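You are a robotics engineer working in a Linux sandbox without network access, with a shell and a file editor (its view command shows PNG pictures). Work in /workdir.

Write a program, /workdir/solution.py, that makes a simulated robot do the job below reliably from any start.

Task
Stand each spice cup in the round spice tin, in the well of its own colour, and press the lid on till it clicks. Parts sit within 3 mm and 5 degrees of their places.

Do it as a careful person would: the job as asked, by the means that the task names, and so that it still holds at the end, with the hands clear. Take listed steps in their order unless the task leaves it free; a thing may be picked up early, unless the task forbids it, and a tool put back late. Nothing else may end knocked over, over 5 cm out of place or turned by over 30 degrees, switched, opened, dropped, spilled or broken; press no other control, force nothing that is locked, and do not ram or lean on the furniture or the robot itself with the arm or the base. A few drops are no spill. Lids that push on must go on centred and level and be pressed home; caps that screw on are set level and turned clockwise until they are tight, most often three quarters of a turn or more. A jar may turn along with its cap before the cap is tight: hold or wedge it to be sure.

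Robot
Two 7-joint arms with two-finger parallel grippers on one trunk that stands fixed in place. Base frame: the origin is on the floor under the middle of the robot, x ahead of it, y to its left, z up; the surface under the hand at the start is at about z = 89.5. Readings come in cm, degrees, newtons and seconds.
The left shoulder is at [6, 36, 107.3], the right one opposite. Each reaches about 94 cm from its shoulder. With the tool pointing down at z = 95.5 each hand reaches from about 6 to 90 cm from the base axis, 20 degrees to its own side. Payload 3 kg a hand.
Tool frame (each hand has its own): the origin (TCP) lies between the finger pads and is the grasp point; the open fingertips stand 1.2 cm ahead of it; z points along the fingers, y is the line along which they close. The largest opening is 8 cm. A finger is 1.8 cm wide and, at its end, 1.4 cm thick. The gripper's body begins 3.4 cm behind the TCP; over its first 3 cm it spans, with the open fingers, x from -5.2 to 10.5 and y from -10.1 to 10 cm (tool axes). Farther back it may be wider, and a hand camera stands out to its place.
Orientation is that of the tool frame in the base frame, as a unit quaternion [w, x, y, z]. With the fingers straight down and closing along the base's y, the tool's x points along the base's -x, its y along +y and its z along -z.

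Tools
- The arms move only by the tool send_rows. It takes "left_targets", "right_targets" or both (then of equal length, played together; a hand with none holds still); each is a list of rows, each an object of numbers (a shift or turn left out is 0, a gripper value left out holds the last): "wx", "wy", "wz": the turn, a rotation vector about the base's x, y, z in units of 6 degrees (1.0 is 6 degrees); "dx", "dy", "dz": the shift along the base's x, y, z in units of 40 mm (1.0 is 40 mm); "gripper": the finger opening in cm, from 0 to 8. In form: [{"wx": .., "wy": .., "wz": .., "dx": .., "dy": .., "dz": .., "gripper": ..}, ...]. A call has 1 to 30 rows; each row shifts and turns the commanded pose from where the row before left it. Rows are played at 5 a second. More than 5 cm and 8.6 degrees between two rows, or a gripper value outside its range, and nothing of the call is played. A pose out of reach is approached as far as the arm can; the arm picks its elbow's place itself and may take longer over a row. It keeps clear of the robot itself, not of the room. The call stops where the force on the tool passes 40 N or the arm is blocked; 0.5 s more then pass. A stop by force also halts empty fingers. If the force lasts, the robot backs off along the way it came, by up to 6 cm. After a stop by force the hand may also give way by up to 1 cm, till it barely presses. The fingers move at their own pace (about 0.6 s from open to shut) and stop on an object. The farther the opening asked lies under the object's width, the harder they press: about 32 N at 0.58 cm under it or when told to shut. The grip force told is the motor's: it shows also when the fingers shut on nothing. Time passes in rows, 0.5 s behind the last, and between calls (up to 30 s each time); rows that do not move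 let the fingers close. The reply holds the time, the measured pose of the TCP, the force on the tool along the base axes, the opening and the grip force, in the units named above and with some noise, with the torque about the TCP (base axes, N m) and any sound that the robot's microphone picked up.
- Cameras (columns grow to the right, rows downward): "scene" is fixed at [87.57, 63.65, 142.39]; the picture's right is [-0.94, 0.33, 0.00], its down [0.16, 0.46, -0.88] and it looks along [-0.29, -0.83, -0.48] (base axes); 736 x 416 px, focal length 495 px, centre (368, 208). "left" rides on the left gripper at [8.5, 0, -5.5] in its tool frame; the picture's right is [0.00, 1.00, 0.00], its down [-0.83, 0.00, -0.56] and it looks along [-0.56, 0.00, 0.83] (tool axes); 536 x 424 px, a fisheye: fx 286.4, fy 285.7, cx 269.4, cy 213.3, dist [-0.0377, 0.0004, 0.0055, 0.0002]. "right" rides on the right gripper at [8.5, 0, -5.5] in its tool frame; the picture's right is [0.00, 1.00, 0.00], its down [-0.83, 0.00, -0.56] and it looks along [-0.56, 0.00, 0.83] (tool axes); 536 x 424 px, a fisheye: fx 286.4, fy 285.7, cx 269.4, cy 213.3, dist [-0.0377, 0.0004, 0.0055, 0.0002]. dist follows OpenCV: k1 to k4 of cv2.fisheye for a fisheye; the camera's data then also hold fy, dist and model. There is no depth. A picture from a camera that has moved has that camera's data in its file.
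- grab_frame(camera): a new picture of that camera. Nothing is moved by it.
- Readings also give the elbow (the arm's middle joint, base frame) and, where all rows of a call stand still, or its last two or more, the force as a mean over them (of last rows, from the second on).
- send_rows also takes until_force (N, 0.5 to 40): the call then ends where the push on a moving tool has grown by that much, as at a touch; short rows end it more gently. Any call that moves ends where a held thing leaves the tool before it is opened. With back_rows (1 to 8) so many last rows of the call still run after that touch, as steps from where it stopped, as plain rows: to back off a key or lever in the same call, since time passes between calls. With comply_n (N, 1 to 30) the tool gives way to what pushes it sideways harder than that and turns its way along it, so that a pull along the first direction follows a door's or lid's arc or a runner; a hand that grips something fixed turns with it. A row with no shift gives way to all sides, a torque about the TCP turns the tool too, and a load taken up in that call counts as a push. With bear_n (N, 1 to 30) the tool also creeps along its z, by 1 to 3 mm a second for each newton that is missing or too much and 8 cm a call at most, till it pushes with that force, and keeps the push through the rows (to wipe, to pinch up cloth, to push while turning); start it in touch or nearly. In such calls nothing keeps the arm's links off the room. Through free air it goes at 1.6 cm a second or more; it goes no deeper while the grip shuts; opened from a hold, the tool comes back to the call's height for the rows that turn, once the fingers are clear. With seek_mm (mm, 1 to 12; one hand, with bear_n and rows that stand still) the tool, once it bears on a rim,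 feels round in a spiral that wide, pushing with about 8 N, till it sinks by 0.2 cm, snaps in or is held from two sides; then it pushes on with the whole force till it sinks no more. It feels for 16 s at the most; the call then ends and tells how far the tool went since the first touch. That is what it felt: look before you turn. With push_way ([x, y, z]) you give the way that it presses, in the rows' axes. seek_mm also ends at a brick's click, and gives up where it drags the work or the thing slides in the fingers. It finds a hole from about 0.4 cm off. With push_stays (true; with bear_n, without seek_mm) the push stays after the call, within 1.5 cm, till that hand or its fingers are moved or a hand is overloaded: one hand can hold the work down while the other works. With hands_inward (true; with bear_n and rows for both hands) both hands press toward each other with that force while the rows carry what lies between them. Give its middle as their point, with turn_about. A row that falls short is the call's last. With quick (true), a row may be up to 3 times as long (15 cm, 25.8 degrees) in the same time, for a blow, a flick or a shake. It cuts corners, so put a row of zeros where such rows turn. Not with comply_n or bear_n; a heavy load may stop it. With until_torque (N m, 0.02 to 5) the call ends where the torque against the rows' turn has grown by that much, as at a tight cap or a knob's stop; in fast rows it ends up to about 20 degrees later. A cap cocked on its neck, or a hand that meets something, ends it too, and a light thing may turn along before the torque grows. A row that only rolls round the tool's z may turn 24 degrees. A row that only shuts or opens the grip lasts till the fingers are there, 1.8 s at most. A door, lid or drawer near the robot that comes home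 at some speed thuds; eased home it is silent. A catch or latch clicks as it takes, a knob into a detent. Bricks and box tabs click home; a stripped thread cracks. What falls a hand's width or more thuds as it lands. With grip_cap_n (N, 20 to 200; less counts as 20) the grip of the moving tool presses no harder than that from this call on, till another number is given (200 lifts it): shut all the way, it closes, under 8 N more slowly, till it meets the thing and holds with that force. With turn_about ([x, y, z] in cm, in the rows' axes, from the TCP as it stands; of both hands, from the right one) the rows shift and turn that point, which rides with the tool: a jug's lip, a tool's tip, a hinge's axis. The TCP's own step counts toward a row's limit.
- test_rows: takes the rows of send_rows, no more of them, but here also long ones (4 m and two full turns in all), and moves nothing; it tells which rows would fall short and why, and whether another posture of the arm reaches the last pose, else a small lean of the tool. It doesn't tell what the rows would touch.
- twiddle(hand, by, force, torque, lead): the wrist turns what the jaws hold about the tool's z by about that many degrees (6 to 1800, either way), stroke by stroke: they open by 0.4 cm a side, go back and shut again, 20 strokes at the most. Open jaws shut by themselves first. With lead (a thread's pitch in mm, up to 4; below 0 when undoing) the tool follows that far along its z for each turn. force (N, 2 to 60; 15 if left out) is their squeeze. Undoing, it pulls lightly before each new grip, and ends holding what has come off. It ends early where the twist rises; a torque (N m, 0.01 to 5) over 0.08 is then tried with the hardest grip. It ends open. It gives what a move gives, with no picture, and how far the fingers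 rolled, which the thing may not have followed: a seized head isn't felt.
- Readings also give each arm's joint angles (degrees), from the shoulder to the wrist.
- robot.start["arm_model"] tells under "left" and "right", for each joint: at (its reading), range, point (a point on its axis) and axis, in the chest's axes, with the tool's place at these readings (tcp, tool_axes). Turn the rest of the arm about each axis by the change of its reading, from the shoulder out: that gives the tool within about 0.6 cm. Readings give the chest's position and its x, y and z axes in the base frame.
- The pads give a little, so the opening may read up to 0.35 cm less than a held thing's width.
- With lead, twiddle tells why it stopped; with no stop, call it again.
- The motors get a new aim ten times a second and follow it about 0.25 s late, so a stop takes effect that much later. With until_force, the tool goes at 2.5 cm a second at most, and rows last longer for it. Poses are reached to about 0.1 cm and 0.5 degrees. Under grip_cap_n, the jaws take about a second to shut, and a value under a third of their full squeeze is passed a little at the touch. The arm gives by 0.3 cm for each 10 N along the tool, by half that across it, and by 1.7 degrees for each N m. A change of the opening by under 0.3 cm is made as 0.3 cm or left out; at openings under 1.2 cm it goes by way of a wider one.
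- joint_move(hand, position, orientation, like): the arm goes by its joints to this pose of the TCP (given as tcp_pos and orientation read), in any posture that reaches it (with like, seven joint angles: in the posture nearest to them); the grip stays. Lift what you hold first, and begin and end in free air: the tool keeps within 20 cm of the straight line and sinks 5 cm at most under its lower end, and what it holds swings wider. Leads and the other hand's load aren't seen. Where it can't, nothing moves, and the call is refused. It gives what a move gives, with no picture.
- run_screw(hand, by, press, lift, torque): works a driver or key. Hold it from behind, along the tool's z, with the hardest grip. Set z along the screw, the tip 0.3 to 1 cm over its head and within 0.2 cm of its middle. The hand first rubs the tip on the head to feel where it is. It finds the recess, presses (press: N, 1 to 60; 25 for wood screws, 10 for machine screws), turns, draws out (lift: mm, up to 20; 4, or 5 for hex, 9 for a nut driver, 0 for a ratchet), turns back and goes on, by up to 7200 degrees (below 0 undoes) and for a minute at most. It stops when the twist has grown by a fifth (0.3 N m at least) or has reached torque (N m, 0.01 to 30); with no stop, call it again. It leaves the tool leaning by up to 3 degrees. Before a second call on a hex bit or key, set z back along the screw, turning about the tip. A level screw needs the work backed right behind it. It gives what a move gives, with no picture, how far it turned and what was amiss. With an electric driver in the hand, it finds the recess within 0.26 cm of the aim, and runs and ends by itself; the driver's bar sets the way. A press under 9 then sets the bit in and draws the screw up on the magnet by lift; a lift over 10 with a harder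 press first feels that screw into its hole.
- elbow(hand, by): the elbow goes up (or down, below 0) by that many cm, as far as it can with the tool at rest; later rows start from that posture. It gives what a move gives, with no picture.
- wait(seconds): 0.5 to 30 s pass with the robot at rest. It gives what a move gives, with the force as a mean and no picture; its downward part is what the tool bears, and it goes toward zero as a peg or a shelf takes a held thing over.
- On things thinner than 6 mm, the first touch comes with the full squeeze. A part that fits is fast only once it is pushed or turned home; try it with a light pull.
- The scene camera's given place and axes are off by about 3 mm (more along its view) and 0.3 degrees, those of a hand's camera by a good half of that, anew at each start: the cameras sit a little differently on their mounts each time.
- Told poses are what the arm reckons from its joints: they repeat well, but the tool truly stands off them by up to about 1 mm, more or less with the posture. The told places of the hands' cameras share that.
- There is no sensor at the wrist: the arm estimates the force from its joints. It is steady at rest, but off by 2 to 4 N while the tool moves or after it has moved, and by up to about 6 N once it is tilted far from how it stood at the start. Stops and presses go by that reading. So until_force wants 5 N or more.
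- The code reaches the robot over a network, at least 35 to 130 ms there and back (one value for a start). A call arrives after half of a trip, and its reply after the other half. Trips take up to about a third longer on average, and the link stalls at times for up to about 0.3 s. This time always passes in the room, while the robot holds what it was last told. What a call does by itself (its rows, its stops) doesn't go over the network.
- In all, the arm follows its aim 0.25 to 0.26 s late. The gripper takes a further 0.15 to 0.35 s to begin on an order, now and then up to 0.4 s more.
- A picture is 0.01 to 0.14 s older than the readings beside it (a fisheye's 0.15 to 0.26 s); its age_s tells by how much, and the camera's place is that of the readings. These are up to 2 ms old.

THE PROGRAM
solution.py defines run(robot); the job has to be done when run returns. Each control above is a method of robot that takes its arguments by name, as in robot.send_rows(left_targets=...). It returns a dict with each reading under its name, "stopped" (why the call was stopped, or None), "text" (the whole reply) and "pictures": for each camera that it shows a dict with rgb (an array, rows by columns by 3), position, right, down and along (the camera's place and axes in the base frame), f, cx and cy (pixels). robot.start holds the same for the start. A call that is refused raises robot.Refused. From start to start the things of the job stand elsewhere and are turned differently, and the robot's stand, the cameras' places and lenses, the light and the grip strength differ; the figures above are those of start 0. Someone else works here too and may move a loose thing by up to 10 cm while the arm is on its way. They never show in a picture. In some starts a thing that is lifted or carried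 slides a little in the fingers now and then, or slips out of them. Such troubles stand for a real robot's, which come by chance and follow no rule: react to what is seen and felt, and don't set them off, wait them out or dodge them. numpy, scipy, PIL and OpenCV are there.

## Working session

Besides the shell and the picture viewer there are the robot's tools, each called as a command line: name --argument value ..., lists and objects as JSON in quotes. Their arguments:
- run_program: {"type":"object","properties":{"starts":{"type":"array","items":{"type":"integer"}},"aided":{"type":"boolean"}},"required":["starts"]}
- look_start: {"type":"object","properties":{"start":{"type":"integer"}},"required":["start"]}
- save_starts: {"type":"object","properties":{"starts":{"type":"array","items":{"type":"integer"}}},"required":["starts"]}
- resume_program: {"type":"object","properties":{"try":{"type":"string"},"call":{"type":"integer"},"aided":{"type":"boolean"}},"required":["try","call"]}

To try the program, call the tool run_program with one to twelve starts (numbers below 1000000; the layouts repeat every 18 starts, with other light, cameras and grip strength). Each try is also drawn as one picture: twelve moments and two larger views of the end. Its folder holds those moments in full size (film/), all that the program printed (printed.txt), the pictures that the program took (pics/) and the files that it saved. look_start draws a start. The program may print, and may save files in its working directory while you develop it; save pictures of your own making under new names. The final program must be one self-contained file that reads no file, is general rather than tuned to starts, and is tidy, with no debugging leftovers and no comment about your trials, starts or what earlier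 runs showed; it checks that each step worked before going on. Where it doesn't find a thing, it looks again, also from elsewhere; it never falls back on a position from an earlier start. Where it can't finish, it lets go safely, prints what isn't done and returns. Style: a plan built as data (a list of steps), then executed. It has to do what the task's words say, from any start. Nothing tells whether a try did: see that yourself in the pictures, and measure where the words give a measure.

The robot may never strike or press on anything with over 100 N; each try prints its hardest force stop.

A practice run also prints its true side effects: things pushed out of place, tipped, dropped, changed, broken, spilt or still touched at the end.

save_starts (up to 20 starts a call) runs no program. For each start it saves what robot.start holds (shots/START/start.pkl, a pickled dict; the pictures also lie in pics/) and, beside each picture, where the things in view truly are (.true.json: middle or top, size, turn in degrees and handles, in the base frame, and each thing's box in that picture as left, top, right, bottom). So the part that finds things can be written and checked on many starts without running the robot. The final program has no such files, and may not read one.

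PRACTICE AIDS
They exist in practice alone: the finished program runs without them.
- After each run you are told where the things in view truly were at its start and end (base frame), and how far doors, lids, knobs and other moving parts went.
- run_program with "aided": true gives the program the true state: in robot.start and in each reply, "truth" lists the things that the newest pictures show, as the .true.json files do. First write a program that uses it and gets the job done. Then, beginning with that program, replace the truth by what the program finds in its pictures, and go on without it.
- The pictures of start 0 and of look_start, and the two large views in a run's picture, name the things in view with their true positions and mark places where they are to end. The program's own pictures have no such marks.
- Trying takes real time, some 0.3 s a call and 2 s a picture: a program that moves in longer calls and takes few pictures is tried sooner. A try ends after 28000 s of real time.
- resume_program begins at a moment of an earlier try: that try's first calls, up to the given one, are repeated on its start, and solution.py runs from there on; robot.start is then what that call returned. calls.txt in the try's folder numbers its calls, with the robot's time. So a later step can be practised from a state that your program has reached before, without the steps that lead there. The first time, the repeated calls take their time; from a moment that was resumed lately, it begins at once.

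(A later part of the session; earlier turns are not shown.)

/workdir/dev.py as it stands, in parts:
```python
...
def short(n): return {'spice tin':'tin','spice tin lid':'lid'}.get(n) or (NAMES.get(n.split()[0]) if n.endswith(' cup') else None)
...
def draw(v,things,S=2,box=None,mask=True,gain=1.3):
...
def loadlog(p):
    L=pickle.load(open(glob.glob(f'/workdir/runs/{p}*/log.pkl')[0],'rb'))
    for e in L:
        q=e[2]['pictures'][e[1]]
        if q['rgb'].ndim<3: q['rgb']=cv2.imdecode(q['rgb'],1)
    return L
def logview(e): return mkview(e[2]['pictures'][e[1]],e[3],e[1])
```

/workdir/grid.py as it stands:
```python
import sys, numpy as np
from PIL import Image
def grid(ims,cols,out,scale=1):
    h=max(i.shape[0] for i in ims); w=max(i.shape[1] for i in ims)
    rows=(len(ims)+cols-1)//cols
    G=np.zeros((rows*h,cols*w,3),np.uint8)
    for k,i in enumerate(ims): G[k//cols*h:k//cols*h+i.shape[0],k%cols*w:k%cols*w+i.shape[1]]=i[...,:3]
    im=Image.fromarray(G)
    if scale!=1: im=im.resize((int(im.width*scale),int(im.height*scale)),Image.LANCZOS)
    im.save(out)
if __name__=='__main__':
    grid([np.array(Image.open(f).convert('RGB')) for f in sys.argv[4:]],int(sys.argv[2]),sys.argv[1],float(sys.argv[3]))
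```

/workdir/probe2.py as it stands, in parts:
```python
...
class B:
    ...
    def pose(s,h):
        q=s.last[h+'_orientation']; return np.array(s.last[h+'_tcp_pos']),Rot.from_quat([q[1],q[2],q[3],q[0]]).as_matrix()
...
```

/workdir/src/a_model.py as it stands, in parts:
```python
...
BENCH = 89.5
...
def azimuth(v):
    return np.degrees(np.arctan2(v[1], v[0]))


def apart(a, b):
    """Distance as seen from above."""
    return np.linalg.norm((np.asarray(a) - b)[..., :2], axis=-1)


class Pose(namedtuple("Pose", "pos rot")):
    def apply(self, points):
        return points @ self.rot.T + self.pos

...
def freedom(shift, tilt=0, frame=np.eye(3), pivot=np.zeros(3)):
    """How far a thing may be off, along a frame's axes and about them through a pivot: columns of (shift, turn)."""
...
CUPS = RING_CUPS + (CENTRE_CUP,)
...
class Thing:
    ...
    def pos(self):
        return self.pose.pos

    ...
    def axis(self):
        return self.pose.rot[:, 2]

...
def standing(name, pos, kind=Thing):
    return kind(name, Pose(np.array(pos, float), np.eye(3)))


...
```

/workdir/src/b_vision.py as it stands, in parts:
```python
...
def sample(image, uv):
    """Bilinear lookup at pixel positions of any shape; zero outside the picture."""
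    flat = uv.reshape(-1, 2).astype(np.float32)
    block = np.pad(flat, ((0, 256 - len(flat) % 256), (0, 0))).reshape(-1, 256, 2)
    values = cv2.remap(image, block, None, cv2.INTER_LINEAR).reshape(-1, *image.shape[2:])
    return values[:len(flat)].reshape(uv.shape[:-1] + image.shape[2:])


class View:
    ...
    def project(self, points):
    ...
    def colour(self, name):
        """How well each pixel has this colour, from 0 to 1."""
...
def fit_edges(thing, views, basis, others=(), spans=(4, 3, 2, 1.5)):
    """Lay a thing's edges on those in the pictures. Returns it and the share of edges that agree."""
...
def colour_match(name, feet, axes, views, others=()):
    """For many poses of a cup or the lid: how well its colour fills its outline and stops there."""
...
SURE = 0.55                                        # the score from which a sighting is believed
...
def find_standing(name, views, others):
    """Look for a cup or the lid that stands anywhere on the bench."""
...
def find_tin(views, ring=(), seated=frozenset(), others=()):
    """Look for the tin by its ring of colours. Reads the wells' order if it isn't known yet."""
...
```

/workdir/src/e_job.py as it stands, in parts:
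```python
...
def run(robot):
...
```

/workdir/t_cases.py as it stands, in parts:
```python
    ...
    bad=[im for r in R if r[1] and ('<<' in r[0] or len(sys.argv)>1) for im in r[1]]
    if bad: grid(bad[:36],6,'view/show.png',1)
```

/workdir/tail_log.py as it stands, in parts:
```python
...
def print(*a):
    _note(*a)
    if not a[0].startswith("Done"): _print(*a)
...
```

run_program --starts '[1,2,4,6]' --aided true

```text
start 1: the program ran to its end; ended at 1405 s after 632 calls; force stops 0; side effects: none; picture: runs/009_start1/film.png
truly, at the start (base frame, cm): spice tin middle [62.0, -22.2, 92.3], turned 0.0 degrees; turmeric cup middle [54.4, -2.9, 91.9], turned -141.0 degrees; chilli cup middle [78.8, -7.1, 91.9], turned -65.0 degrees; elachi cup middle [57.9, 18.8, 91.9], turned -121.0 degrees; salt cup middle [61.2, 8.8, 91.9], turned -102.0 degrees; jeera cup middle [62.4, -6.4, 91.9], turned -107.0 degrees; pepper cup middle [70.8, 0.9, 91.9], turned 68.0 degrees; cloves cup middle [70.3, -8.3, 91.9], turned 39.0 degrees; masala cup middle [73.6, 19.9, 91.9], turned -91.0 degrees; spice tin lid middle [66.3, -45.1, 91.5], turned 102.0 degrees; water jug middle [90.0, -14.3, 97.0], turned 90.0 degrees; dial middle [85.0, -49.0, 94.3], turned to 0.0 degrees (shut 0.0, open 355.0); fourth bench drawer middle [72.9, -31.3, 76.2], slid to 0.0 (shut 0.0, open 39.0); enamel mug middle [85.0, 50.9, 93.8], turned 90.0 degrees; filter tap middle [101.1, -35.0, 108.7], turned to -0.0 degrees (shut 0.0, open 50.0); cup of amasi starter middle [85.0, 3.0, 92.8], turned -90.0 degrees
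truly, at the end (base frame, cm): spice tin middle [62.0, -22.2, 92.3], turned 0.0 degrees; turmeric cup middle [62.0, -16.3, 92.3], turned -120.0 degrees; chilli cup middle [57.4, -18.5, 92.3], turned -106.0 degrees; elachi cup middle [56.2, -23.5, 92.3], turned -161.0 degrees; salt cup middle [59.4, -27.6, 92.3], turned -113.0 degrees; jeera cup middle [64.5, -27.6, 92.3], turned -47.0 degrees; pepper cup middle [70.8, 0.9, 91.9], turned 68.0 degrees; cloves cup middle [66.6, -18.7, 92.3], turned 39.0 degrees; masala cup middle [62.0, -22.2, 92.3], turned -32.0 degrees; spice tin lid middle [66.3, -45.1, 91.5], turned 102.0 degrees; dial middle [85.0, -49.0, 94.3], turned to 0.0 degrees (shut 0.0, open 355.0)
truly, parts that move: dial turns from 0 (shut) to 355 (open) degrees: 0 at the start, 0 to 0 on the way, 0 at the end; fourth bench drawer slides from 0 (shut) to 390 (open) mm: 0 at the start, 0 to 0 on the way, 0 at the end; filter tap turns from 0 (shut) to 50 (open) degrees: -0 at the start, -0 to -0 on the way, -0 at the end; roti press lid turns from 0 (shut) to 100 (open) degrees: 100 at the start, 100 to 100 on the way, 100 at the end; third bench drawer slides from 0 (shut) to 390 (open) mm: 0 at the start, 0 to 0 on the way, 0 at the end; second bench drawer slides from 0 (shut) to 390 (open) mm: 0 at the start, 0 to 0 on the way, 0 at the end; kitchen scale tare button slides from 0 (shut) to 2 (open) mm: -0 at the start, -0 to -0 on the way, -0 at the end
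Trying to stand the orange cup in its well: test drop.
Trying to stand the black cup in its well: the black cup can't be found.
Trying to stand the black cup in its well: the black cup can't be found.
Trying to stand the black cup in its well: the black cup can't be found.
Trying to stand the black cup in its well: the black cup can't be found.
Trying to stand the black cup in its well: the left arm fell short.
Trying to stand the black cup in its well: the left arm fell short.
Trying to stand the black cup in its well: the left arm fell short.
Trying to stand the black cup in its well: the left arm fell short.
Trying to stand the black cup in its well: the left arm fell short.
Trying to stand the black cup in its well: the left arm fell short.
Trying to stand the black cup in its well: the left arm fell short.
Trying to stand the black cup in its well: the left arm fell short.
Trying to stand the black cup in its well: the left arm fell short.
Trying to stand the black cup in its well: the left arm fell short.
Trying to stand the black cup in its well: the left arm fell short.
NOT DONE: stand the black cup in its well.
NOT DONE: press the lid on.

start 2: the program ran to its end; ended at 795 s after 355 calls; force stops 0; side effects: none; picture: runs/009_start2/film.png
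truly, at the start (base frame, cm): spice tin middle [64.4, -26.1, 92.3], turned -88.0 degrees; turmeric cup middle [55.7, 5.7, 91.9], turned -91.0 degrees; chilli cup middle [78.2, -24.0, 91.9], turned -156.0 degrees; elachi cup middle [67.5, -7.2, 91.9], turned -72.0 degrees; salt cup middle [54.9, 16.1, 91.9], turned 147.0 degrees; jeera cup middle [75.9, -12.2, 91.9], turned -113.0 degrees; pepper cup middle [74.3, 13.3, 91.9], turned -125.0 degrees; cloves cup middle [56.8, -9.8, 91.9], turned 162.0 degrees; masala cup middle [66.3, 2.4, 91.9], turned -21.0 degrees; spice tin lid middle [65.8, -49.8, 91.5], turned 42.0 degrees
truly, at the end (base frame, cm): spice tin middle [64.5, -26.1, 92.3], turned -88.0 degrees; salt cup middle [59.1, -23.7, 92.3], turned 17.0 degrees; spice tin lid middle [64.5, -26.1, 95.9], turned 44.0 degrees
truly, parts that move: roti press lid turns from 0 (shut) to 100 (open) degrees: 100 at the start, 100 to 100 on the way, 100 at the end; third bench drawer slides from 0 (shut) to 390 (open) mm: 0 at the start, 0 to 0 on the way, 0 at the end; dial turns from 0 (shut) to 355 (open) degrees: 0 at the start, 0 to 0 on the way, 0 at the end; fourth bench drawer slides from 0 (shut) to 390 (open) mm: 0 at the start, 0 to 0 on the way, 0 at the end; filter tap turns from 0 (shut) to 50 (open) degrees: -0 at the start, -0 to -0 on the way, -0 at the end
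Trying to stand the blue cup in its well: the fingers don't hold the blue cup.
Trying to stand the green cup in its well: test drop.
Trying to stand the black cup in its well: test drop.
Trying to stand the white cup in its well: test drop.
Trying to press the lid on: test drop.

start 4: the program ran to its end; ended at 2434 s after 969 calls; force stops 0; side effects: none; picture: runs/009_start4/film.png
truly, at the start (base frame, cm): spice tin middle [62.5, -21.0, 92.3], turned -86.0 degrees; turmeric cup middle [54.6, 9.1, 91.9], turned -140.0 degrees; chilli cup middle [79.0, -19.7, 91.9], turned -178.0 degrees; elachi cup middle [66.9, 3.3, 91.9], turned -82.0 degrees; salt cup middle [73.2, -5.5, 91.9], turned 58.0 degrees; jeera cup middle [56.6, -3.3, 91.9], turned -111.0 degrees; pepper cup middle [68.8, 16.1, 91.9], turned -142.0 degrees; cloves cup middle [64.4, -5.6, 91.9], turned -104.0 degrees; masala cup middle [60.1, 17.8, 91.9], turned 66.0 degrees; spice tin lid middle [66.7, -45.3, 91.5], turned -32.0 degrees
truly, at the end (base frame, cm): spice tin middle [62.4, -21.0, 92.3], turned -86.0 degrees; turmeric cup middle [68.3, -20.6, 92.3], turned -170.0 degrees; chilli cup middle [65.7, -16.2, 92.3], turned 172.0 degrees; elachi cup middle [60.8, -15.3, 92.3], turned -52.0 degrees; salt cup middle [57.1, -18.8, 92.3], turned 29.0 degrees; jeera cup middle [57.3, -23.8, 92.3], turned -158.0 degrees; pepper cup middle [62.1, -27.1, 92.3], turned -126.0 degrees; cloves cup middle [66.5, -25.3, 92.3], turned 106.0 degrees; masala cup middle [62.5, -21.0, 92.3], turned 108.0 degrees; spice tin lid middle [66.7, -45.3, 91.5], turned -32.0 degrees; dial middle [85.0, -49.0, 94.3], turned to 0.0 degrees (shut 0.0, open 355.0)
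truly, parts that move: dial turns from 0 (shut) to 355 (open) degrees: 0 at the start, 0 to 0 on the way, 0 at the end; roti press lid turns from 0 (shut) to 100 (open) degrees: 100 at the start, 100 to 100 on the way, 100 at the end; third bench drawer slides from 0 (shut) to 390 (open) mm: 0 at the start, 0 to 0 on the way, 0 at the end; fourth bench drawer slides from 0 (shut) to 390 (open) mm: 0 at the start, 0 to 0 on the way, 0 at the end; filter tap turns from 0 (shut) to 50 (open) degrees: -0 at the start, -0 to -0 on the way, -0 at the end; second bench drawer slides from 0 (shut) to 390 (open) mm: 0 at the start, 0 to 0 on the way, 0 at the end; kitchen scale tare button slides from 0 (shut) to 2 (open) mm: -0 at the start, -0 to -0 on the way, -0 at the end
Trying to stand the purple cup in its well: test drop.
Trying to stand the blue cup in its well: test drop.
Trying to stand the black cup in its well: test drop.
Trying to stand the black cup in its well: the fingers met something on their way to the black cup.
Trying to stand the black cup in its well: the black cup isn't where it seemed to be.
Trying to stand the black cup in its well: the black cup isn't where it seemed to be.
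Trying to stand the black cup in its well: the fingers met something on their way to the black cup.
Trying to stand the orange cup in its well: test drop.
Trying to stand the black cup in its well: no grasp has room enough.
Trying to stand the black cup in its well: the black cup can't be found.
Trying to stand the black cup in its well: no grasp has room enough.
Trying to stand the black cup in its well: the black cup can't be found.
Trying to stand the black cup in its well: the black cup can't be found.
Trying to stand the black cup in its well: no grasp has room enough.
Trying to stand the black cup in its well: no grasp has room enough.
Trying to stand the black cup in its well: no grasp has room enough.
Trying to stand the black cup in its well: no grasp has room enough.
Trying to stand the black cup in its well: no grasp has room enough.
NOT DONE: stand the black cup in its well.
NOT DONE: press the lid on.

start 6: the program ran to its end; ended at 2626 s after 1104 calls; force stops 0; side effects: none; picture: runs/009_start6/film.png
truly, at the start (base frame, cm): spice tin middle [65.2, -5.7, 92.3], turned -81.0 degrees; turmeric cup middle [67.3, 25.5, 91.9], turned 99.0 degrees; chilli cup middle [76.0, 25.8, 91.9], turned 89.0 degrees; elachi cup middle [57.2, 16.7, 91.9], turned -74.0 degrees; salt cup middle [76.3, 9.1, 91.9], turned 33.0 degrees; jeera cup middle [55.8, 9.9, 91.9], turned -92.0 degrees; pepper cup middle [74.6, 17.4, 91.9], turned -83.0 degrees; cloves cup middle [66.9, 13.4, 91.9], turned -110.0 degrees; masala cup middle [57.7, 25.3, 91.9], turned -5.0 degrees; spice tin lid middle [65.0, -31.3, 91.5], turned -112.0 degrees; cup of amasi starter middle [85.0, 18.0, 92.8], turned -90.0 degrees; dial middle [85.0, -34.0,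 94.3], turned to 0.0 degrees (shut 0.0, open 355.0); filter tap middle [101.1, -20.0, 108.7], turned to -0.0 degrees (shut 0.0, open 50.0); third bench drawer middle [72.9, 31.2, 76.2], slid to 0.0 (shut 0.0, open 39.0); water jug middle [90.0, 0.7, 97.0], turned 90.0 degrees; kitchen timer middle [85.0, -34.0, 91.2], turned -90.0 degrees
truly, at the end (base frame, cm): spice tin middle [65.3, -5.7, 92.3], turned -81.0 degrees; turmeric cup middle [68.1, -1.2, 92.2], turned 170.0 degrees; chilli cup middle [75.1, 6.9, 91.9], turned -16.0 degrees; elachi cup middle [63.1, -0.3, 92.3], turned -45.0 degrees; salt cup middle [59.8, -3.9, 92.3], turned 2.0 degrees; jeera cup middle [60.6, -9.0, 92.3], turned -141.0 degrees; pepper cup middle [64.9, -11.5, 92.3], turned -114.0 degrees; cloves cup middle [69.7, -9.6, 92.3], turned 169.0 degrees; masala cup middle [65.3, -5.8, 92.3], turned -4.0 degrees; spice tin lid middle [65.0, -31.3, 91.5], turned -112.0 degrees; teaspoon middle [77.5, -62.3, 89.8], turned 90.0 degrees
truly, parts that move: dial turns from 0 (shut) to 355 (open) degrees: 0 at the start, 0 to 0 on the way, 0 at the end; filter tap turns from 0 (shut) to 50 (open) degrees: -0 at the start, -0 to -0 on the way, -0 at the end; third bench drawer slides from 0 (shut) to 390 (open) mm: 0 at the start, 0 to 0 on the way, 0 at the end; roti press lid turns from 0 (shut) to 100 (open) degrees: 100 at the start, 100 to 100 on the way, 100 at the end; fourth bench drawer slides from 0 (shut) to 390 (open) mm: 0 at the start, 0 to 0 on the way, 0 at the end; kitchen scale tare button slides from 0 (shut) to 2 (open) mm: -0 at the start, -0 to -0 on the way, -0 at the end
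e fingers met something on their way to the yellow cup.
Trying to stand the yellow cup in its well: the fingers met something on their way to the yellow cup.
Trying to stand the red cup in its well: the cup keeps meeting something above its well.
Trying to stand the red cup in its well: test drop.
Trying to stand the red cup in its well: the cup keeps meeting something above its well.
Trying to stand the red cup in its well: the cup keeps meeting something above its well.
Trying to stand the yellow cup in its well: the fingers met something on their way to the yellow cup.
Trying to stand the yellow cup in its well: the fingers met something on their way to the yellow cup.
Trying to stand the yellow cup in its well: the fingers met something on their way to the yellow cup.
Trying to stand the yellow cup in its well: the fingers met something on their way to the yellow cup.
Trying to stand the yellow cup in its well: the fingers met something on their way to the yellow cup.
Trying to stand the red cup in its well: the cup keeps meeting something above its well.
Trying to stand the red cup in its well: the cup keeps meeting something above its well.
Trying to stand the red cup in its well: the cup keeps meeting something above its well.
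Trying to stand the red cup in its well: the cup keeps meeting something above its well.
Trying to stand the red cup in its well: the cup keeps meeting something above its well.
Trying to stand the yellow cup in its well: the fingers met something on their way to the yellow cup.
Trying to stand the yellow cup in its well: the fingers met something on their way to the yellow cup.
Trying to stand the yellow cup in its well: the fingers met something on their way to the yellow cup.
Trying to stand the yellow cup in its well: the fingers met something on their way to the yellow cup.
Trying to stand the yellow cup in its well: the fingers met something on their way to the yellow cup.
Trying to stand the red cup in its well: the cup keeps meeting something above its well.
Trying to stand the red cup in its well: the cup keeps meeting something above its well.
Trying to stand the red cup in its well: the cup keeps meeting something above its well.
Trying to stand the red cup in its well: the cup keeps meeting something above its well.
Trying to stand the red cup in its well: the cup keeps meeting something above its well.
NOT DONE: stand the yellow cup in its well.
NOT DONE: stand the red cup in its well.
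NOT DONE: press the lid on.
```

```bash
cd /workdir && grep -n -E "find|anyhow|Trying|Done|transfer|CRASH" runs/009_start1/trace.txt | grep -v "find tin" | cut -c1-170 | head -70; grep -n -E "short" runs/009_start1/trace.txt | grep -v "  short" | cut -c1-330 | head -8
```

```text
14:  find lid 0.73 (array([ 66.1 , -44.99,  89.42]), 0)
15:  find yellow 0.65 (array([54.54, -2.68, 89.32]), 0)
16:  find red 0.7 (array([78.7 , -6.95, 89.34]), 0)
17:  find green 0.75 (array([58.07, 18.79, 89.38]), 0)
18:  find blue 0.66 (array([62.24, -6.33, 89.43]), 0)
19:  find purple 0.73 (array([70.13, -8.21, 89.41]), 0)
20:  find black 0.64 (array([89.82, 49.8 , 89.5 ]), 0)
21:  find white 0.76 (array([61.31,  8.88, 89.35]), 0)
22:  find orange 0.82 (array([73.57, 19.95, 89.36]), 0)
23:Done: find the tin, its lid and the cups.
24:  transfer blue right Thing 1.03 None 50 lean 0 rel 0 gap [1.48]
28:  find blue 0.79 (array([62.21, -6.51, 89.46]), 0)
47:Done: stand the blue cup in its well.
48:  transfer purple right Thing 0.08 None 40 lean 0 rel 0 gap [1.64]
52:  find purple 0.83 (array([70.09, -8.44, 89.46]), 0)
71:Done: stand the purple cup in its well.
72:  transfer yellow right Thing 1.13 None 50 lean 0 rel 0 gap [1.91]
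76:  find yellow 0.95 (array([54.2 , -3.  , 89.46]), 0)
95:Done: stand the yellow cup in its well.
96:  transfer red right Thing 1.96 None 10 lean 10 rel 10 gap [0.76]
100:  find red 0.79 (array([78.56, -7.1 , 89.46]), 0)
119:Done: stand the red cup in its well.
120:  transfer white right Thing 0.83 None 60 lean 0 rel 0 gap [2.38]
124:  find white 0.96 (array([61.06,  8.64, 89.5 ]), 0)
143:Done: stand the white cup in its well.
144:  transfer green right Thing 1.19 None 70 lean 0 rel 0 gap [3.2]
148:  find green 0.8 (array([57.82, 18.67, 89.45]), 0)
167:Done: stand the green cup in its well.
168:  transfer orange left Thing 1.02 None -30 lean 10 rel 10 gap [3.21]
173:  find orange 0.69 (array([73.67, 19.92, 89.43]), 0)
183:Trying to stand the orange cup in its well: test drop.
193:  anyhow 0.77 (array([ 61.48, -22.31,  93.41]), 40)
194:  find orange 0.77 (array([ 60.6 , -21.  ,  91.53]), 40)
195:  transfer orange right Thing 0.41 [ 61.48 -22.31  93.41] 116 lean 7 rel 36 gap [1.31]
198:  find orange 0.78 (array([ 60.91, -20.99,  91.45]), 39)
211:  transfer orange right Thing 0.04 None 40 lean 0 rel 0 gap [1.06]
215:  find orange 0.93 (array([ 72.79, -10.05,  89.44]), 0)
234:Done: stand the orange cup in its well.
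235:  transfer black left Thing 1.63 [61.   0.  89.5] -10 lean 26 rel 26 gap [2.45]
240:  find black 0.36 (array([111.48,  37.95,  89.5 ]), 0)
248:  anyhow 0.25 (array([104.56,  27.02,  91.95]), 0)
249:  find black 0.25 (array([104.56,  27.02,  89.5 ]), 0)
257:  anyhow 0.35 (array([70.85,  1.55, 91.95]), 0)
258:  find black 0.35 (array([70.85,  1.55, 89.5 ]), 0)
266:  anyhow 0.42 (array([70.57,  1.65, 91.93]), 0)
274:  anyhow 0.46 (array([71.02,  0.89, 91.39]), 1)
275:  find black 0.46 (array([71.02,  0.93, 88.94]), 1)
283:  anyhow 0.43 (array([71.05,  0.87, 91.35]), 1)
284:  find black 0.43 (array([71.04,  0.9 , 88.9 ]), 1)
292:  anyhow 0.43 (array([71.12,  0.83, 91.29]), 1)
293:  find black 0.43 (array([71.08,  0.83, 88.84]), 1)
302:  anyhow 0.39 (array([ 67.45, -23.57,  91.73]), 2)
310:  anyhow 0.36 (array([70.65,  0.72, 91.94]), 0)
311:  find black 0.36 (array([70.65,  0.72, 89.49]), 0)
319:  anyhow 0.4 (array([70.74,  1.06, 91.64]), 6)
320:  find black 0.4 (array([70.98,  1.2 , 89.21]), 6)
328:  anyhow 0.19 (array([ 64.83, -44.  ,  92.11]), 93)
329:  find black 0.19 (array([ 67.27, -44.1 ,  92.25]), 93)
337:  anyhow 0.41 (array([70.68,  0.81, 91.95]), 0)
338:  find black 0.41 (array([70.68,  0.81, 89.5 ]), 0)
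339:Trying to stand the black cup in its well: the black cup can't be found.
348:  anyhow 0.28 (array([86.09, 49.65, 92.63]), 119)
349:  find black 0.28 (array([87.86, 48.45, 93.82]), 119)
357:  anyhow 0.4 (array([70.81,  1.56, 91.95]), 0)
365:  anyhow 0.47 (array([71.04,  0.89, 91.33]), 1)
366:  find black 0.47 (array([71.05,  0.92, 88.88]), 1)
374:  anyhow 0.41 (array([70.59,  1.64, 91.92]), 0)
375:  find black 0.41 (array([70.59,  1.64, 89.47]), 0)
383:  anyhow 0.44 (array([71.04,  0.92, 91.37]), 0)
384:  find black 0.44 (array([71.03,  0.93, 88.92]), 0)
658:   [436] t=974.9 l n=8 [75.57, 12.22, 111.04] w 3.51 F [-1.9, 1.6, -0.6]  ['left hand out of reach, approached as far as the arm can: row 4 (row 4: joint 1 at its end (1 is at the shoulder); short by 0.6 cm']
659:   [437] t=975.8 l n=6 [75.41, 11.89, 111.01] w 3.51 F [1.5, 2.6, 0.5]  ['left hand out of reach, approached as far as the arm can: row 2 (row 2: joint 1 at its end (1 is at the shoulder); short by 0.6 cm']
660:Trying to stand the black cup in its well: the left arm fell short.
661:   [438] t=976.6 l n=4 [75.35, 11.96, 111.23] w 3.51 F [0.8, 3.2, -1.2]  ['left hand out of reach, approached as far as the arm can: row 1 (row 1: joint 1 at its end (1 is at the shoulder); short by 0.8 cm']
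696:   [463] t=1035.2 l n=11 [74.62, 10.85, 111.02] w 3.51 F [0.6, 2.0, 0.5]  ['left hand out of reach, approached as far as the arm can: row 8 (row 8: joint 1 at its end (1 is at the shoulder); short by 0.7 cm']
698:Trying to stand the black cup in its well: the left arm fell short.
699:   [465] t=1037.7 l n=4 [74.82, 11.04, 111.22] w 3.51 F [2.2, 3.0, -0.4]  ['left hand out of reach, approached as far as the arm can: row 1 (row 1: joint 1 at its end (1 is at the shoulder); short by 0.8 cm']
734:   [490] t=1097.1 l n=11 [74.58, 10.87, 110.96] w 3.51 F [-0.3, 2.1, -0.9]  ['left hand out of reach, approached as far as the arm can: row 8 (row 8: joint 1 at its end (1 is at the shoulder); short by 0.6 cm']
```

```bash
cd /workdir && cat > t_black.py <<'E'
from dev import *
import sys
L=loadlog(sys.argv[1]); name=sys.argv[2]; xy=list(map(float,sys.argv[3].split(','))); ims=[]
for k in map(int,sys.argv[4:]):
    v=logview(L[k]); th=standing(name,[*xy,BENCH])
    f,sup=fit_edges(th,[v],freedom((1,1,0.03)),()); m=colour_match(name,f.pos[None],f.axis[None],[v])[0]
    u=v.project(f.middle).astype(int); h=60; x0,y0=np.clip(u-h,0,[536-2*h,424-2*h])
    P=v.project(f.pose.apply(np.array([[2.33*np.cos(a),2.33*np.sin(a),1.6] for a in np.radians(azimuth(v.eye-f.pos)+np.array([-40,0,40]))])))
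    print(k,L[k][1],'sup %.2f col %.2f'%(sup,m),f.pos,'hsv',sample(v.hsv,P).ravel())
    ims.append(draw(v,[f],2,(x0,y0,x0+2*h,y0+2*h))); ims.append(cv2.resize(np.repeat((v.colour(name)[y0:y0+2*h,x0:x0+2*h,None]*255).astype(np.uint8),3,2),(4*h,4*h)))
grid(ims,6,'view/show.png',1)
E
sed -n 1,14p runs/009_start1/trace.txt | grep pic; sed -n 266,293p runs/009_start1/trace.txt | grep pic; python t_black.py 009_start1 black 70.8,0.9 0 3 4 6 7 50 51 52 53; grep -n "black" runs/007_start1/trace.txt | head; sed -n '/^def find_standing/,/^def /p' src_v1/b_vision.py
```

```text
   [3] pic 3 left
   [5] pic 4 left
   [8] pic 5 right
   [10] pic 6 right
   [12] pic 7 right
   [171] pic 54 left
   [173] pic 55 left
   [175] pic 56 left
   [177] pic 57 left
   [179] pic 58 left
   [181] pic 59 left
   [183] pic 60 left
   [185] pic 61 left
   [187] pic 62 left
0 left sup 0.69 col 0.89 [70.68  1.41 89.49] hsv [47.23  0.96  0.11 48.05  0.85  0.09 47.65  0.86  0.11]
3 left sup 0.74 col 0.95 [70.88  1.29 89.5 ] hsv [44.22  0.99  0.08 45.14  0.94  0.09 44.57  0.95  0.12]
4 left sup 0.52 col 0.79 [70.89  1.07 89.5 ] hsv [44.95  0.9   0.17 47.61  0.95  0.11 47.05  0.88  0.15]
6 right sup 0.00 col 0.04 [70.8  0.9 89.5] hsv [67.86  0.78  0.06 61.48  0.81  0.06 44.94  1.    0.11]
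7 right sup 0.36 col 0.84 [70.59  0.99 89.5 ] hsv [45.94  0.72  0.26 48.57  0.82  0.18 46.12  0.79  0.23]
50 left sup 0.59 col 0.77 [70.98  1.31 89.49] hsv [46.79  0.93  0.11 46.89  0.87  0.12 46.08  0.92  0.17]
51 left sup 0.76 col 0.76 [70.75  1.74 89.49] hsv [43.8   0.95  0.09 43.13  0.99  0.09 43.93  0.94  0.09]
52 left sup 0.77 col 0.84 [70.48  1.54 89.49] hsv [42.5   0.93  0.1  43.2   0.87  0.11 45.44  0.92  0.09]
53 left sup 0.47 col 0.91 [70.45  1.41 89.49] hsv [43.73  0.99  0.09 44.54  0.94  0.09 46.49  0.9   0.1 ]
20:  find black 0.62 [70.77  1.06 89.39]
124:  transfer black right 1.25 None 50 20 0
128:  find black 0.63 [70.75  0.75 89.49]
147:  seated? black 0.5 [-0.05 -0.05 -0.1 ] 1.7
148:Done: stand the black cup in its well.
235:  seated? black 0.43 [ 0.03 -0.   -0.03] 0.9
def find_standing(name, views, others):
    """Look for a cup or the lid that stands anywhere on the bench."""
    radius = SHAPES[name].radius
    if name == "lid":
        scores = plan_view(views, "white", 1.5, 8.5) * plan_view(views, "black", 3.2, 1.0)
    else:
        scores = plan_view(views, name, 2.6, radius) - 0.7 * plan_view(views, name, 2.6, 5.0, 4.0)
    scores *= np.minimum(plan_view(views, "bench", 0, radius + 3, radius + 0.5) / 0.3, 1)
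    for other in others:
        if other.name in ("tin", "lid"):
            scores[apart(GRID, other.pos) < other.shape.radius] = 0
    spots = peaks(scores, 6, max(0.1, 0.3 * scores.max()))
    return best_of(fit_standing(standing(name, spot), views, others) for spot in spots)


def looks_bare(view, spot, radius):
```

View /workdir/view/show.png

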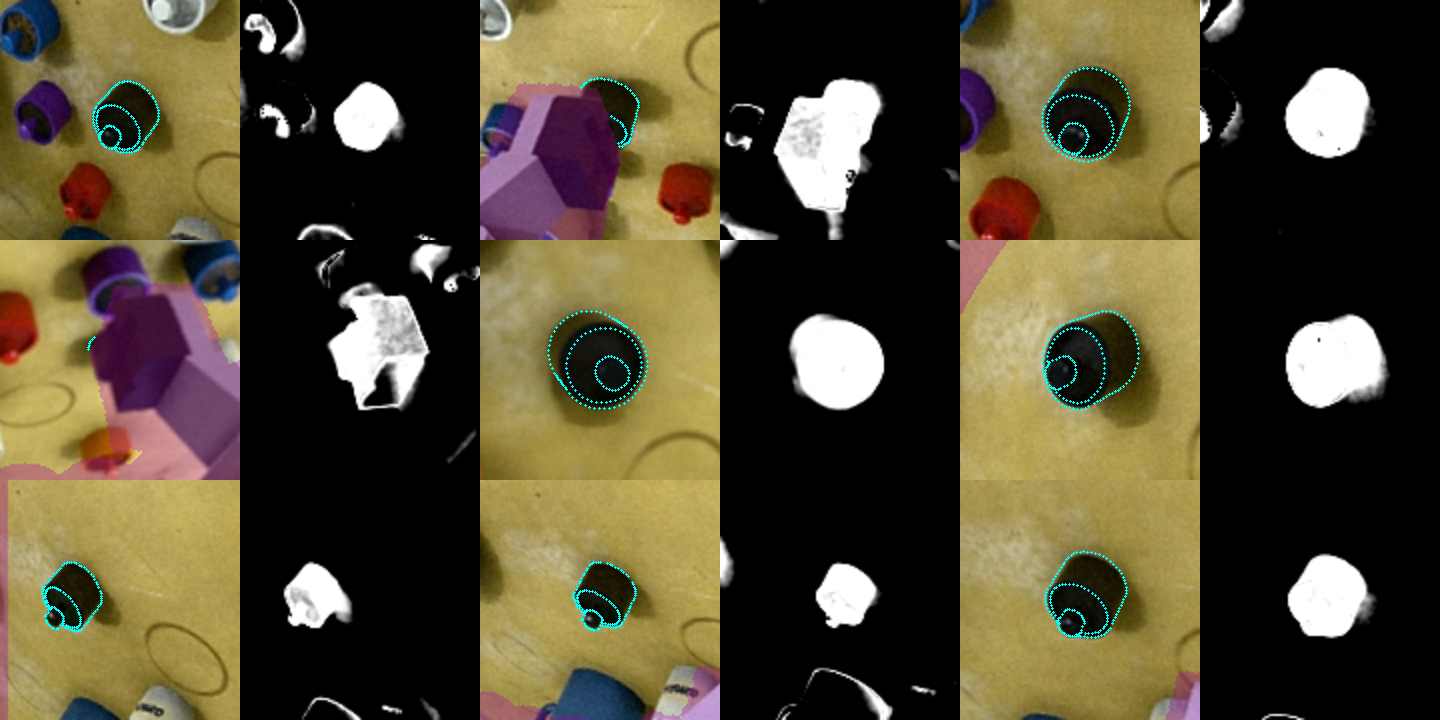

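```bash
cd /workdir && sed -n '/^def fit_standing/,/^STEP/p' src_v1/b_vision.py; cat t_find.py; sed -n 1,14p runs/009_start1/trace.txt | cut -c1-120
```

```text
def fit_standing(thing, views, others):
    return examine(thing, views, freedom((0.8, 0.8, 0)), freedom((1, 1, 0.03)), others)


def fit_held(thing, view):
    """Measure how a cup or the lid hangs in the fingers. A slide or swing counts only if it shows clearly."""
    sightings = []
    for size, doubt in (0.15, 0.0), (1, 0.04), (4, 0.1):
        play = freedom(size * np.array([0.15, 0.1, 0.15]), size * np.array([1.0, 3.0, 0.0]),
                       view.tool.rot, view.tool.pos - thing.middle)
        guess = fit_colour(thing, [view], play) if size > 1 else thing
        fitted, support = fit_edges(guess, [view], play, (), (8, 5, 3, 2, 1.5) if size >= 1 else (3, 2, 1.5))
        sightings.append(Sighting(fitted, support - doubt))
    return best_of(sightings)


def fit_in_well(name, tin, view):
    """Measure a cup that is either down in its well or caught on the well's edge."""
    seated = standing(name, tin.seat(name), SunkCup)
    guesses = [seated] + [seated.nudged(np.r_[0.15 * way + 0.55 * UP, 0.15 * np.cross(way, UP)])
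                          for way in heading(np.arange(0, 360, 60))] + [seated.nudged(np.r_[0.8 * UP, 0, 0, 0])]
    others = [replace(tin, seated=tin.seated - {name})]
    fits = [fit_edges(guess, [view], freedom((0.1, 0.1, 0.15), (2, 2, 0)), others) for guess in guesses]
    return best_of(Sighting(cup, support + 0.05 * (guess is seated)) for guess, (cup, support) in zip(guesses, fits))


def fit_tin(tin, views, others=()):
    return Sighting(*fit_edges(tin, views, freedom((1, 1, 0.3), (0, 0, 4)), others, (8, 5, 3, 2, 1.5)))


def find_tin(views, ring=(), seated=frozenset(), others=()):
    """Look for the tin by its ring of colours. Reads the wells' order if it isn't known yet."""
    maps = {name: plan_view(views, name, WELL_FLOOR + 3.1, SHAPES[name].radius, 1.7) if name in seated
            else plan_view(views, name, WELL_TOP - 0.4, 1.6) for name in CUPS}
    circle = ring_kernel(WELL_RING + 0.3, WELL_RING - 0.3).astype(np.uint8)
    scores = 2 * maps[CENTRE_CUP] + sum(cv2.dilate(maps[name], circle) for name in RING_CUPS)
    count = len(RING_CUPS)
    sightings = []
    for spot in peaks(scores, 2, 3.0):
        cells = ((spot + WELL_RING * heading(np.arange(count * 24) * 15 / count) - GRID[0, 0]) / STEP)[:, 1::-1]
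        wells = np.array([sample(maps[name], cells) for name in ring or RING_CUPS]).reshape(count, count, 24)
        options = []
        for phase in range(24):
            orders = ([np.roll(np.arange(count), shift) for shift in range(count)] if ring
                      else [linear_sum_assignment(wells[..., phase].T, maximize=True)[1]])
            options += [(wells[order, np.arange(count), phase].sum(), phase, order) for order in orders]
        match, phase, order = max(options, key=lambda option: option[0])
        yaw = phase * 15 / count + (order.argmin() * 360 / count if ring else 0)
        tin = Tin("tin", Pose(spot, turn(yaw * UP)), ring or tuple(RING_CUPS[i] for i in order), seated)
        if match > 2.0:
            sightings.append(fit_tin(fit_tin(tin, views, others).thing, views, others))
    return best_of(sightings)


class Clutter:
    """The bench's top and what else stands on it, in cells of 1 cm."""
    PLAN = GRID[::2, ::2]
    CELLS = PLAN[:, :, None] + np.arange(1, 19)[:, None] * UP

    def __init__(self, views, things):
        self.top = self._bench_top(views, things)
        unknown = self.top & np.all([apart(self.PLAN, thing.pos) > thing.shape.radius + 2 for thing in things], 0)
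        pixels = [view.project(self.CELLS) for view in views]
        shown = [sample(view.clear, uv) > 0.9 for view, uv in zip(views, pixels)]
        solid = np.zeros(self.CELLS.shape[:3], bool)
        for colour in CUPS:
            # A thing fills the cells that have its colour in every view; it counts as an upright prism.
            votes = sum(seen & (sample(cv2.dilate(view.colour(colour), np.ones((3, 3))), uv) > 0.4)
                        for view, seen, uv in zip(views, shown, pixels))
            agreed = votes == sum(shown)
            low = (agreed & (votes >= 3))[..., :9]
            labels, count = ndimage.label(low.any(-1) & unknown, np.ones((3, 3)))
            for outline in (labels == label for label in range(1, count + 1)):
                if low[outline, :4].any(-1).sum() >= 8:
                    areas = agreed[outline].sum(0)
                    ends = (areas < 0.55 * np.maximum.accumulate(areas))
                    solid[outline, :np.append(ends, True).argmax()] = True
        self.gaps = ndimage.distance_transform_edt(~solid) if solid.any() else np.full(solid.shape, 99.0)

    def _bench_top(self, views, things):
        clear = [view.clear_of(things) for view in views]
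        seen = sum(sample(mask, view.project(self.PLAN)) for view, mask in zip(views, clear))
        bench = sum(sample(mask * view.colour("bench"), view.project(self.PLAN)) for view, mask in zip(views, clear))
        bare = ndimage.binary_opening((bench > 0.8 * seen) & (seen > 2.5), iterations=2)
        for thing in things:
            bare |= apart(self.PLAN, thing.pos) < thing.shape.radius
        top = np.zeros(bare.shape, np.uint8)
        cv2.fillConvexPoly(top, cv2.convexHull(np.argwhere(bare)[:, ::-1].astype(np.int32)), 1)
        return ndimage.binary_erosion(top, iterations=2)

    def distance(self, points):
        cells = np.moveaxis(points - self.CELLS[0, 0, 0], -1, 0)
        return ndimage.map_coordinates(self.gaps, cells, order=1, cval=99) - 0.5
from dev import *
for i in range(18):
    s=pickle.load(open(f'shots/{i}/start.pkl','rb')); t0=time.time()
    T={}
    for c in ['scene','left','right']:
        for t in json.load(open(f'shots/{i}/pics/000_{c}.true.json'))['things']: T[short(t['name'])]=t
    views=[mkview(s['pictures'][c],s,c) for c in ['left','right']]
    tin=find_tin(views); out=[]
    if tin.thing is None: print(i,'no tin'); continue
    t=tin.thing; d=t.seat('yellow')-t.pos; k=t.ring.index('yellow')
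    print(i,'tin %.2f'%tin.score,t.pos-[*T['tin']['centre'][:2],89.5],'%.1f'%((np.degrees(np.arctan2(d[1],d[0]))-90-T['tin']['yaw']+180)%360-180),''.join(n[0] for n in t.ring[k:]+t.ring[:k]),end=' ')
    oth=[t]
    for n in ('lid',)+CUPS:
        f=find_standing(n,views,oth)
        print(n[:3],'%.2f/%.1f'%(f.score,apart(f.thing.pos[:2],T[n]['centre'][:2])) if f.thing else None,end=' ')
        if n=='lid' and f.thing: oth.append(f.thing)
    print('%.1fs'%(time.time()-t0))
   [1] t=3.2 r n=13 [45.98, -45.96, 115.98] w 7.99 F [0.4, 0.2, -0.7]  
   [2] t=6.6 l n=14 [76.88, 28.04, 112.03] w 7.99 F [-0.5, 1.6, 0.9]  
   [3] pic 3 left
   [4] t=10.0 l n=14 [64.04, 12.0, 114.0] w 7.99 F [0.7, 0.2, 0.4]  
   [5] pic 4 left
   [6] t=14.1 l n=17 [46.02, 45.95, 116.03] w 7.99 F [-0.7, 2.0, -1.6]  
   [7] t=16.6 r n=10 [60.01, -40.01, 113.96] w 7.99 F [-0.2, 0.4, 0.9]  
   [8] pic 5 right
   [9] t=20.1 r n=14 [77.02, -32.02, 112.05] w 7.99 F [0.8, -1.3, -0.8]  
   [10] pic 6 right
   [11] t=23.5 r n=14 [71.94, -7.98, 113.99] w 7.99 F [1.2, 0.8, -0.2]  
   [12] pic 7 right
  find tin 0.73 (array([ 61.75, -22.24,  89.31]), 0)
  find lid 0.73 (array([ 66.1 , -44.99,  89.42]), 0)
```

```bash
cd /workdir && cat t_cl.py | head -12; cat > t_survey.py <<'E'
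from dev import *
import sys,re
from multiprocessing import Pool
def truth0(i):
    T={}
    for c in ['scene','left','right']:
        for t in json.load(open(f'shots/{i%18}/pics/000_{c}.true.json'))['things']: T[short(t['name'])]=t
    return T
G=globals()
def one(run):
    i=int(run.split('start')[1]); T=truth0(i); L=pickle.load(open(f'runs/{run}/log.pkl','rb'))[:8]
    for e in L:
        q=e[2]['pictures'][e[1]]; q['rgb']=cv2.imdecode(q['rgb'],1)
    views=[logview(L[k]) for k in (1,0,3,4,5,6,7)]; t0=time.time()
    tin=find_tin(views); oth=[tin.thing]; out=f'{run:12s} tin {tin.score:.2f}'
    for n in ('lid',)+CUPS:
        rec=[]; orig=G['best_of']
        def spy(s):
            s=list(s); rec[:]=s; return orig(s)
        G['best_of']=spy; f=find_standing(n,views,oth); G['best_of']=orig
        tr=[s.score for s in rec if apart(s.thing.pos[:2],T[n]['centre'][:2])<1.2]; fa=[s.score for s in rec if apart(s.thing.pos[:2],T[n]['centre'][:2])>=1.2]
        a,b=max(tr,default=0),max(fa,default=0)
        out+=f" {n[:3]} {a*100:2.0f}/{b*100:<2.0f}{'!' if a<SURE+.05 or a-b<.12 else ' '}"
        if f.score>=SURE: oth.append(f.thing)
    return out+f' {time.time()-t0:.0f}s'
if __name__=='__main__':
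    cv2.setNumThreads(1)
    runs=[f.split('/')[1] for p in sys.argv[1:] for f in sorted(glob.glob(f'runs/{p}*/log.pkl'))]
    with Pool(2) as p:
        for r in p.imap(one,runs): print(r)
E
OMP_NUM_THREADS=1 python t_survey.py 007 009
```

```text
from dev import *
import os,sys
def truth0(i):
    T={}
    for c in ['scene','left','right']:
        for t in json.load(open(f'shots/{i%18}/pics/000_{c}.true.json'))['things']: T[short(t['name']) or t['name']]=t
    return T
def hmap(cl,things,S=5):
    h=((cl.gaps==0)*np.arange(1,19)).max(2)
    im=cv2.applyColorMap((h*14).astype(np.uint8),cv2.COLORMAP_JET)[...,::-1].copy(); im[h==0]=255; im[~cl.top]//=2
    im=cv2.resize(im,None,fx=S,fy=S,interpolation=cv2.INTER_NEAREST); o=cl.PLAN[0,0]-.5
    px=lambda p:(int((p[1]-o[1])*S),int((p[0]-o[0])*S))
007_start1   tin 0.73 lid  0/0 ! yel  0/0 ! red  0/0 ! gre  0/0 ! blu  0/0 ! pur  0/0 ! bla  0/0 ! whi  0/0 ! ora  0/0 ! 15s
007_start10  tin 0.76 lid  0/0 ! yel  0/0 ! red  0/0 ! gre  0/0 ! blu  0/0 ! pur  0/0 ! bla  0/0 ! whi  0/0 ! ora  0/0 ! 11s
007_start11  tin 0.84 lid  0/0 ! yel  0/0 ! red  0/0 ! gre  0/0 ! blu  0/0 ! pur  0/0 ! bla  0/0 ! whi  0/0 ! ora  0/0 ! 10s
007_start12  tin 0.80 lid  0/0 ! yel  0/0 ! red  0/0 ! gre  0/0 ! blu  0/0 ! pur  0/0 ! bla  0/0 ! whi  0/0 ! ora  0/0 ! 10s
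007_start2   tin 0.83 lid  0/0 ! yel  0/0 ! red  0/0 ! gre  0/0 ! blu  0/0 ! pur  0/0 ! bla  0/0 ! whi  0/0 ! ora  0/0 ! 9s
007_start3   tin 0.84 lid  0/0 ! yel  0/0 ! red  0/0 ! gre  0/0 ! blu  0/0 ! pur  0/0 ! bla  0/0 ! whi  0/0 ! ora  0/0 ! 15s
007_start4   tin 0.81 lid  0/0 ! yel  0/0 ! red  0/0 ! gre  0/0 ! blu  0/0 ! pur  0/0 ! bla  0/0 ! whi  0/0 ! ora  0/0 ! 9s
007_start5   tin 0.68 lid  0/0 ! yel  0/0 ! red  0/0 ! gre  0/0 ! blu  0/0 ! pur  0/0 ! bla  0/0 ! whi  0/0 ! ora  0/0 ! 11s
007_start6   tin 0.79 lid  0/0 ! yel  0/0 ! red  0/0 ! gre  0/0 ! blu  0/0 ! pur  0/0 ! bla  0/0 ! whi  0/0 ! ora  0/0 ! 18s
007_start7   tin 0.78 lid  0/0 ! yel  0/0 ! red  0/0 ! gre  0/0 ! blu  0/0 ! pur  0/0 ! bla  0/0 ! whi  0/0 ! ora  0/0 ! 11s
007_start8   tin 0.77 lid  0/0 ! yel  0/0 ! red  0/0 ! gre  0/0 ! blu  0/0 ! pur  0/0 ! bla  0/0 ! whi  0/0 ! ora  0/0 ! 15s
007_start9   tin 0.72 lid  0/0 ! yel  0/0 ! red  0/0 ! gre  0/0 ! blu  0/0 ! pur  0/0 ! bla  0/0 ! whi  0/0 ! ora  0/0 ! 10s
009_start1   tin 0.73 lid  0/0 ! yel  0/0 ! red  0/0 ! gre  0/0 ! blu  0/0 ! pur  0/0 ! bla  0/0 ! whi  0/0 ! ora  0/0 ! 10s
009_start2   tin 0.82 lid  0/0 ! yel  0/0 ! red  0/0 ! gre  0/0 ! blu  0/0 ! pur  0/0 ! bla  0/0 ! whi  0/0 ! ora  0/0 ! 10s
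009_start4   tin 0.80 lid  0/0 ! yel  0/0 ! red  0/0 ! gre  0/0 ! blu  0/0 ! pur  0/0 ! bla  0/0 ! whi  0/0 ! ora  0/0 ! 11s
009_start6   tin 0.80 lid  0/0 ! yel  0/0 ! red  0/0 ! gre  0/0 ! blu  0/0 ! pur  0/0 ! bla  0/0 ! whi  0/0 ! ora  0/0 ! 13s
```

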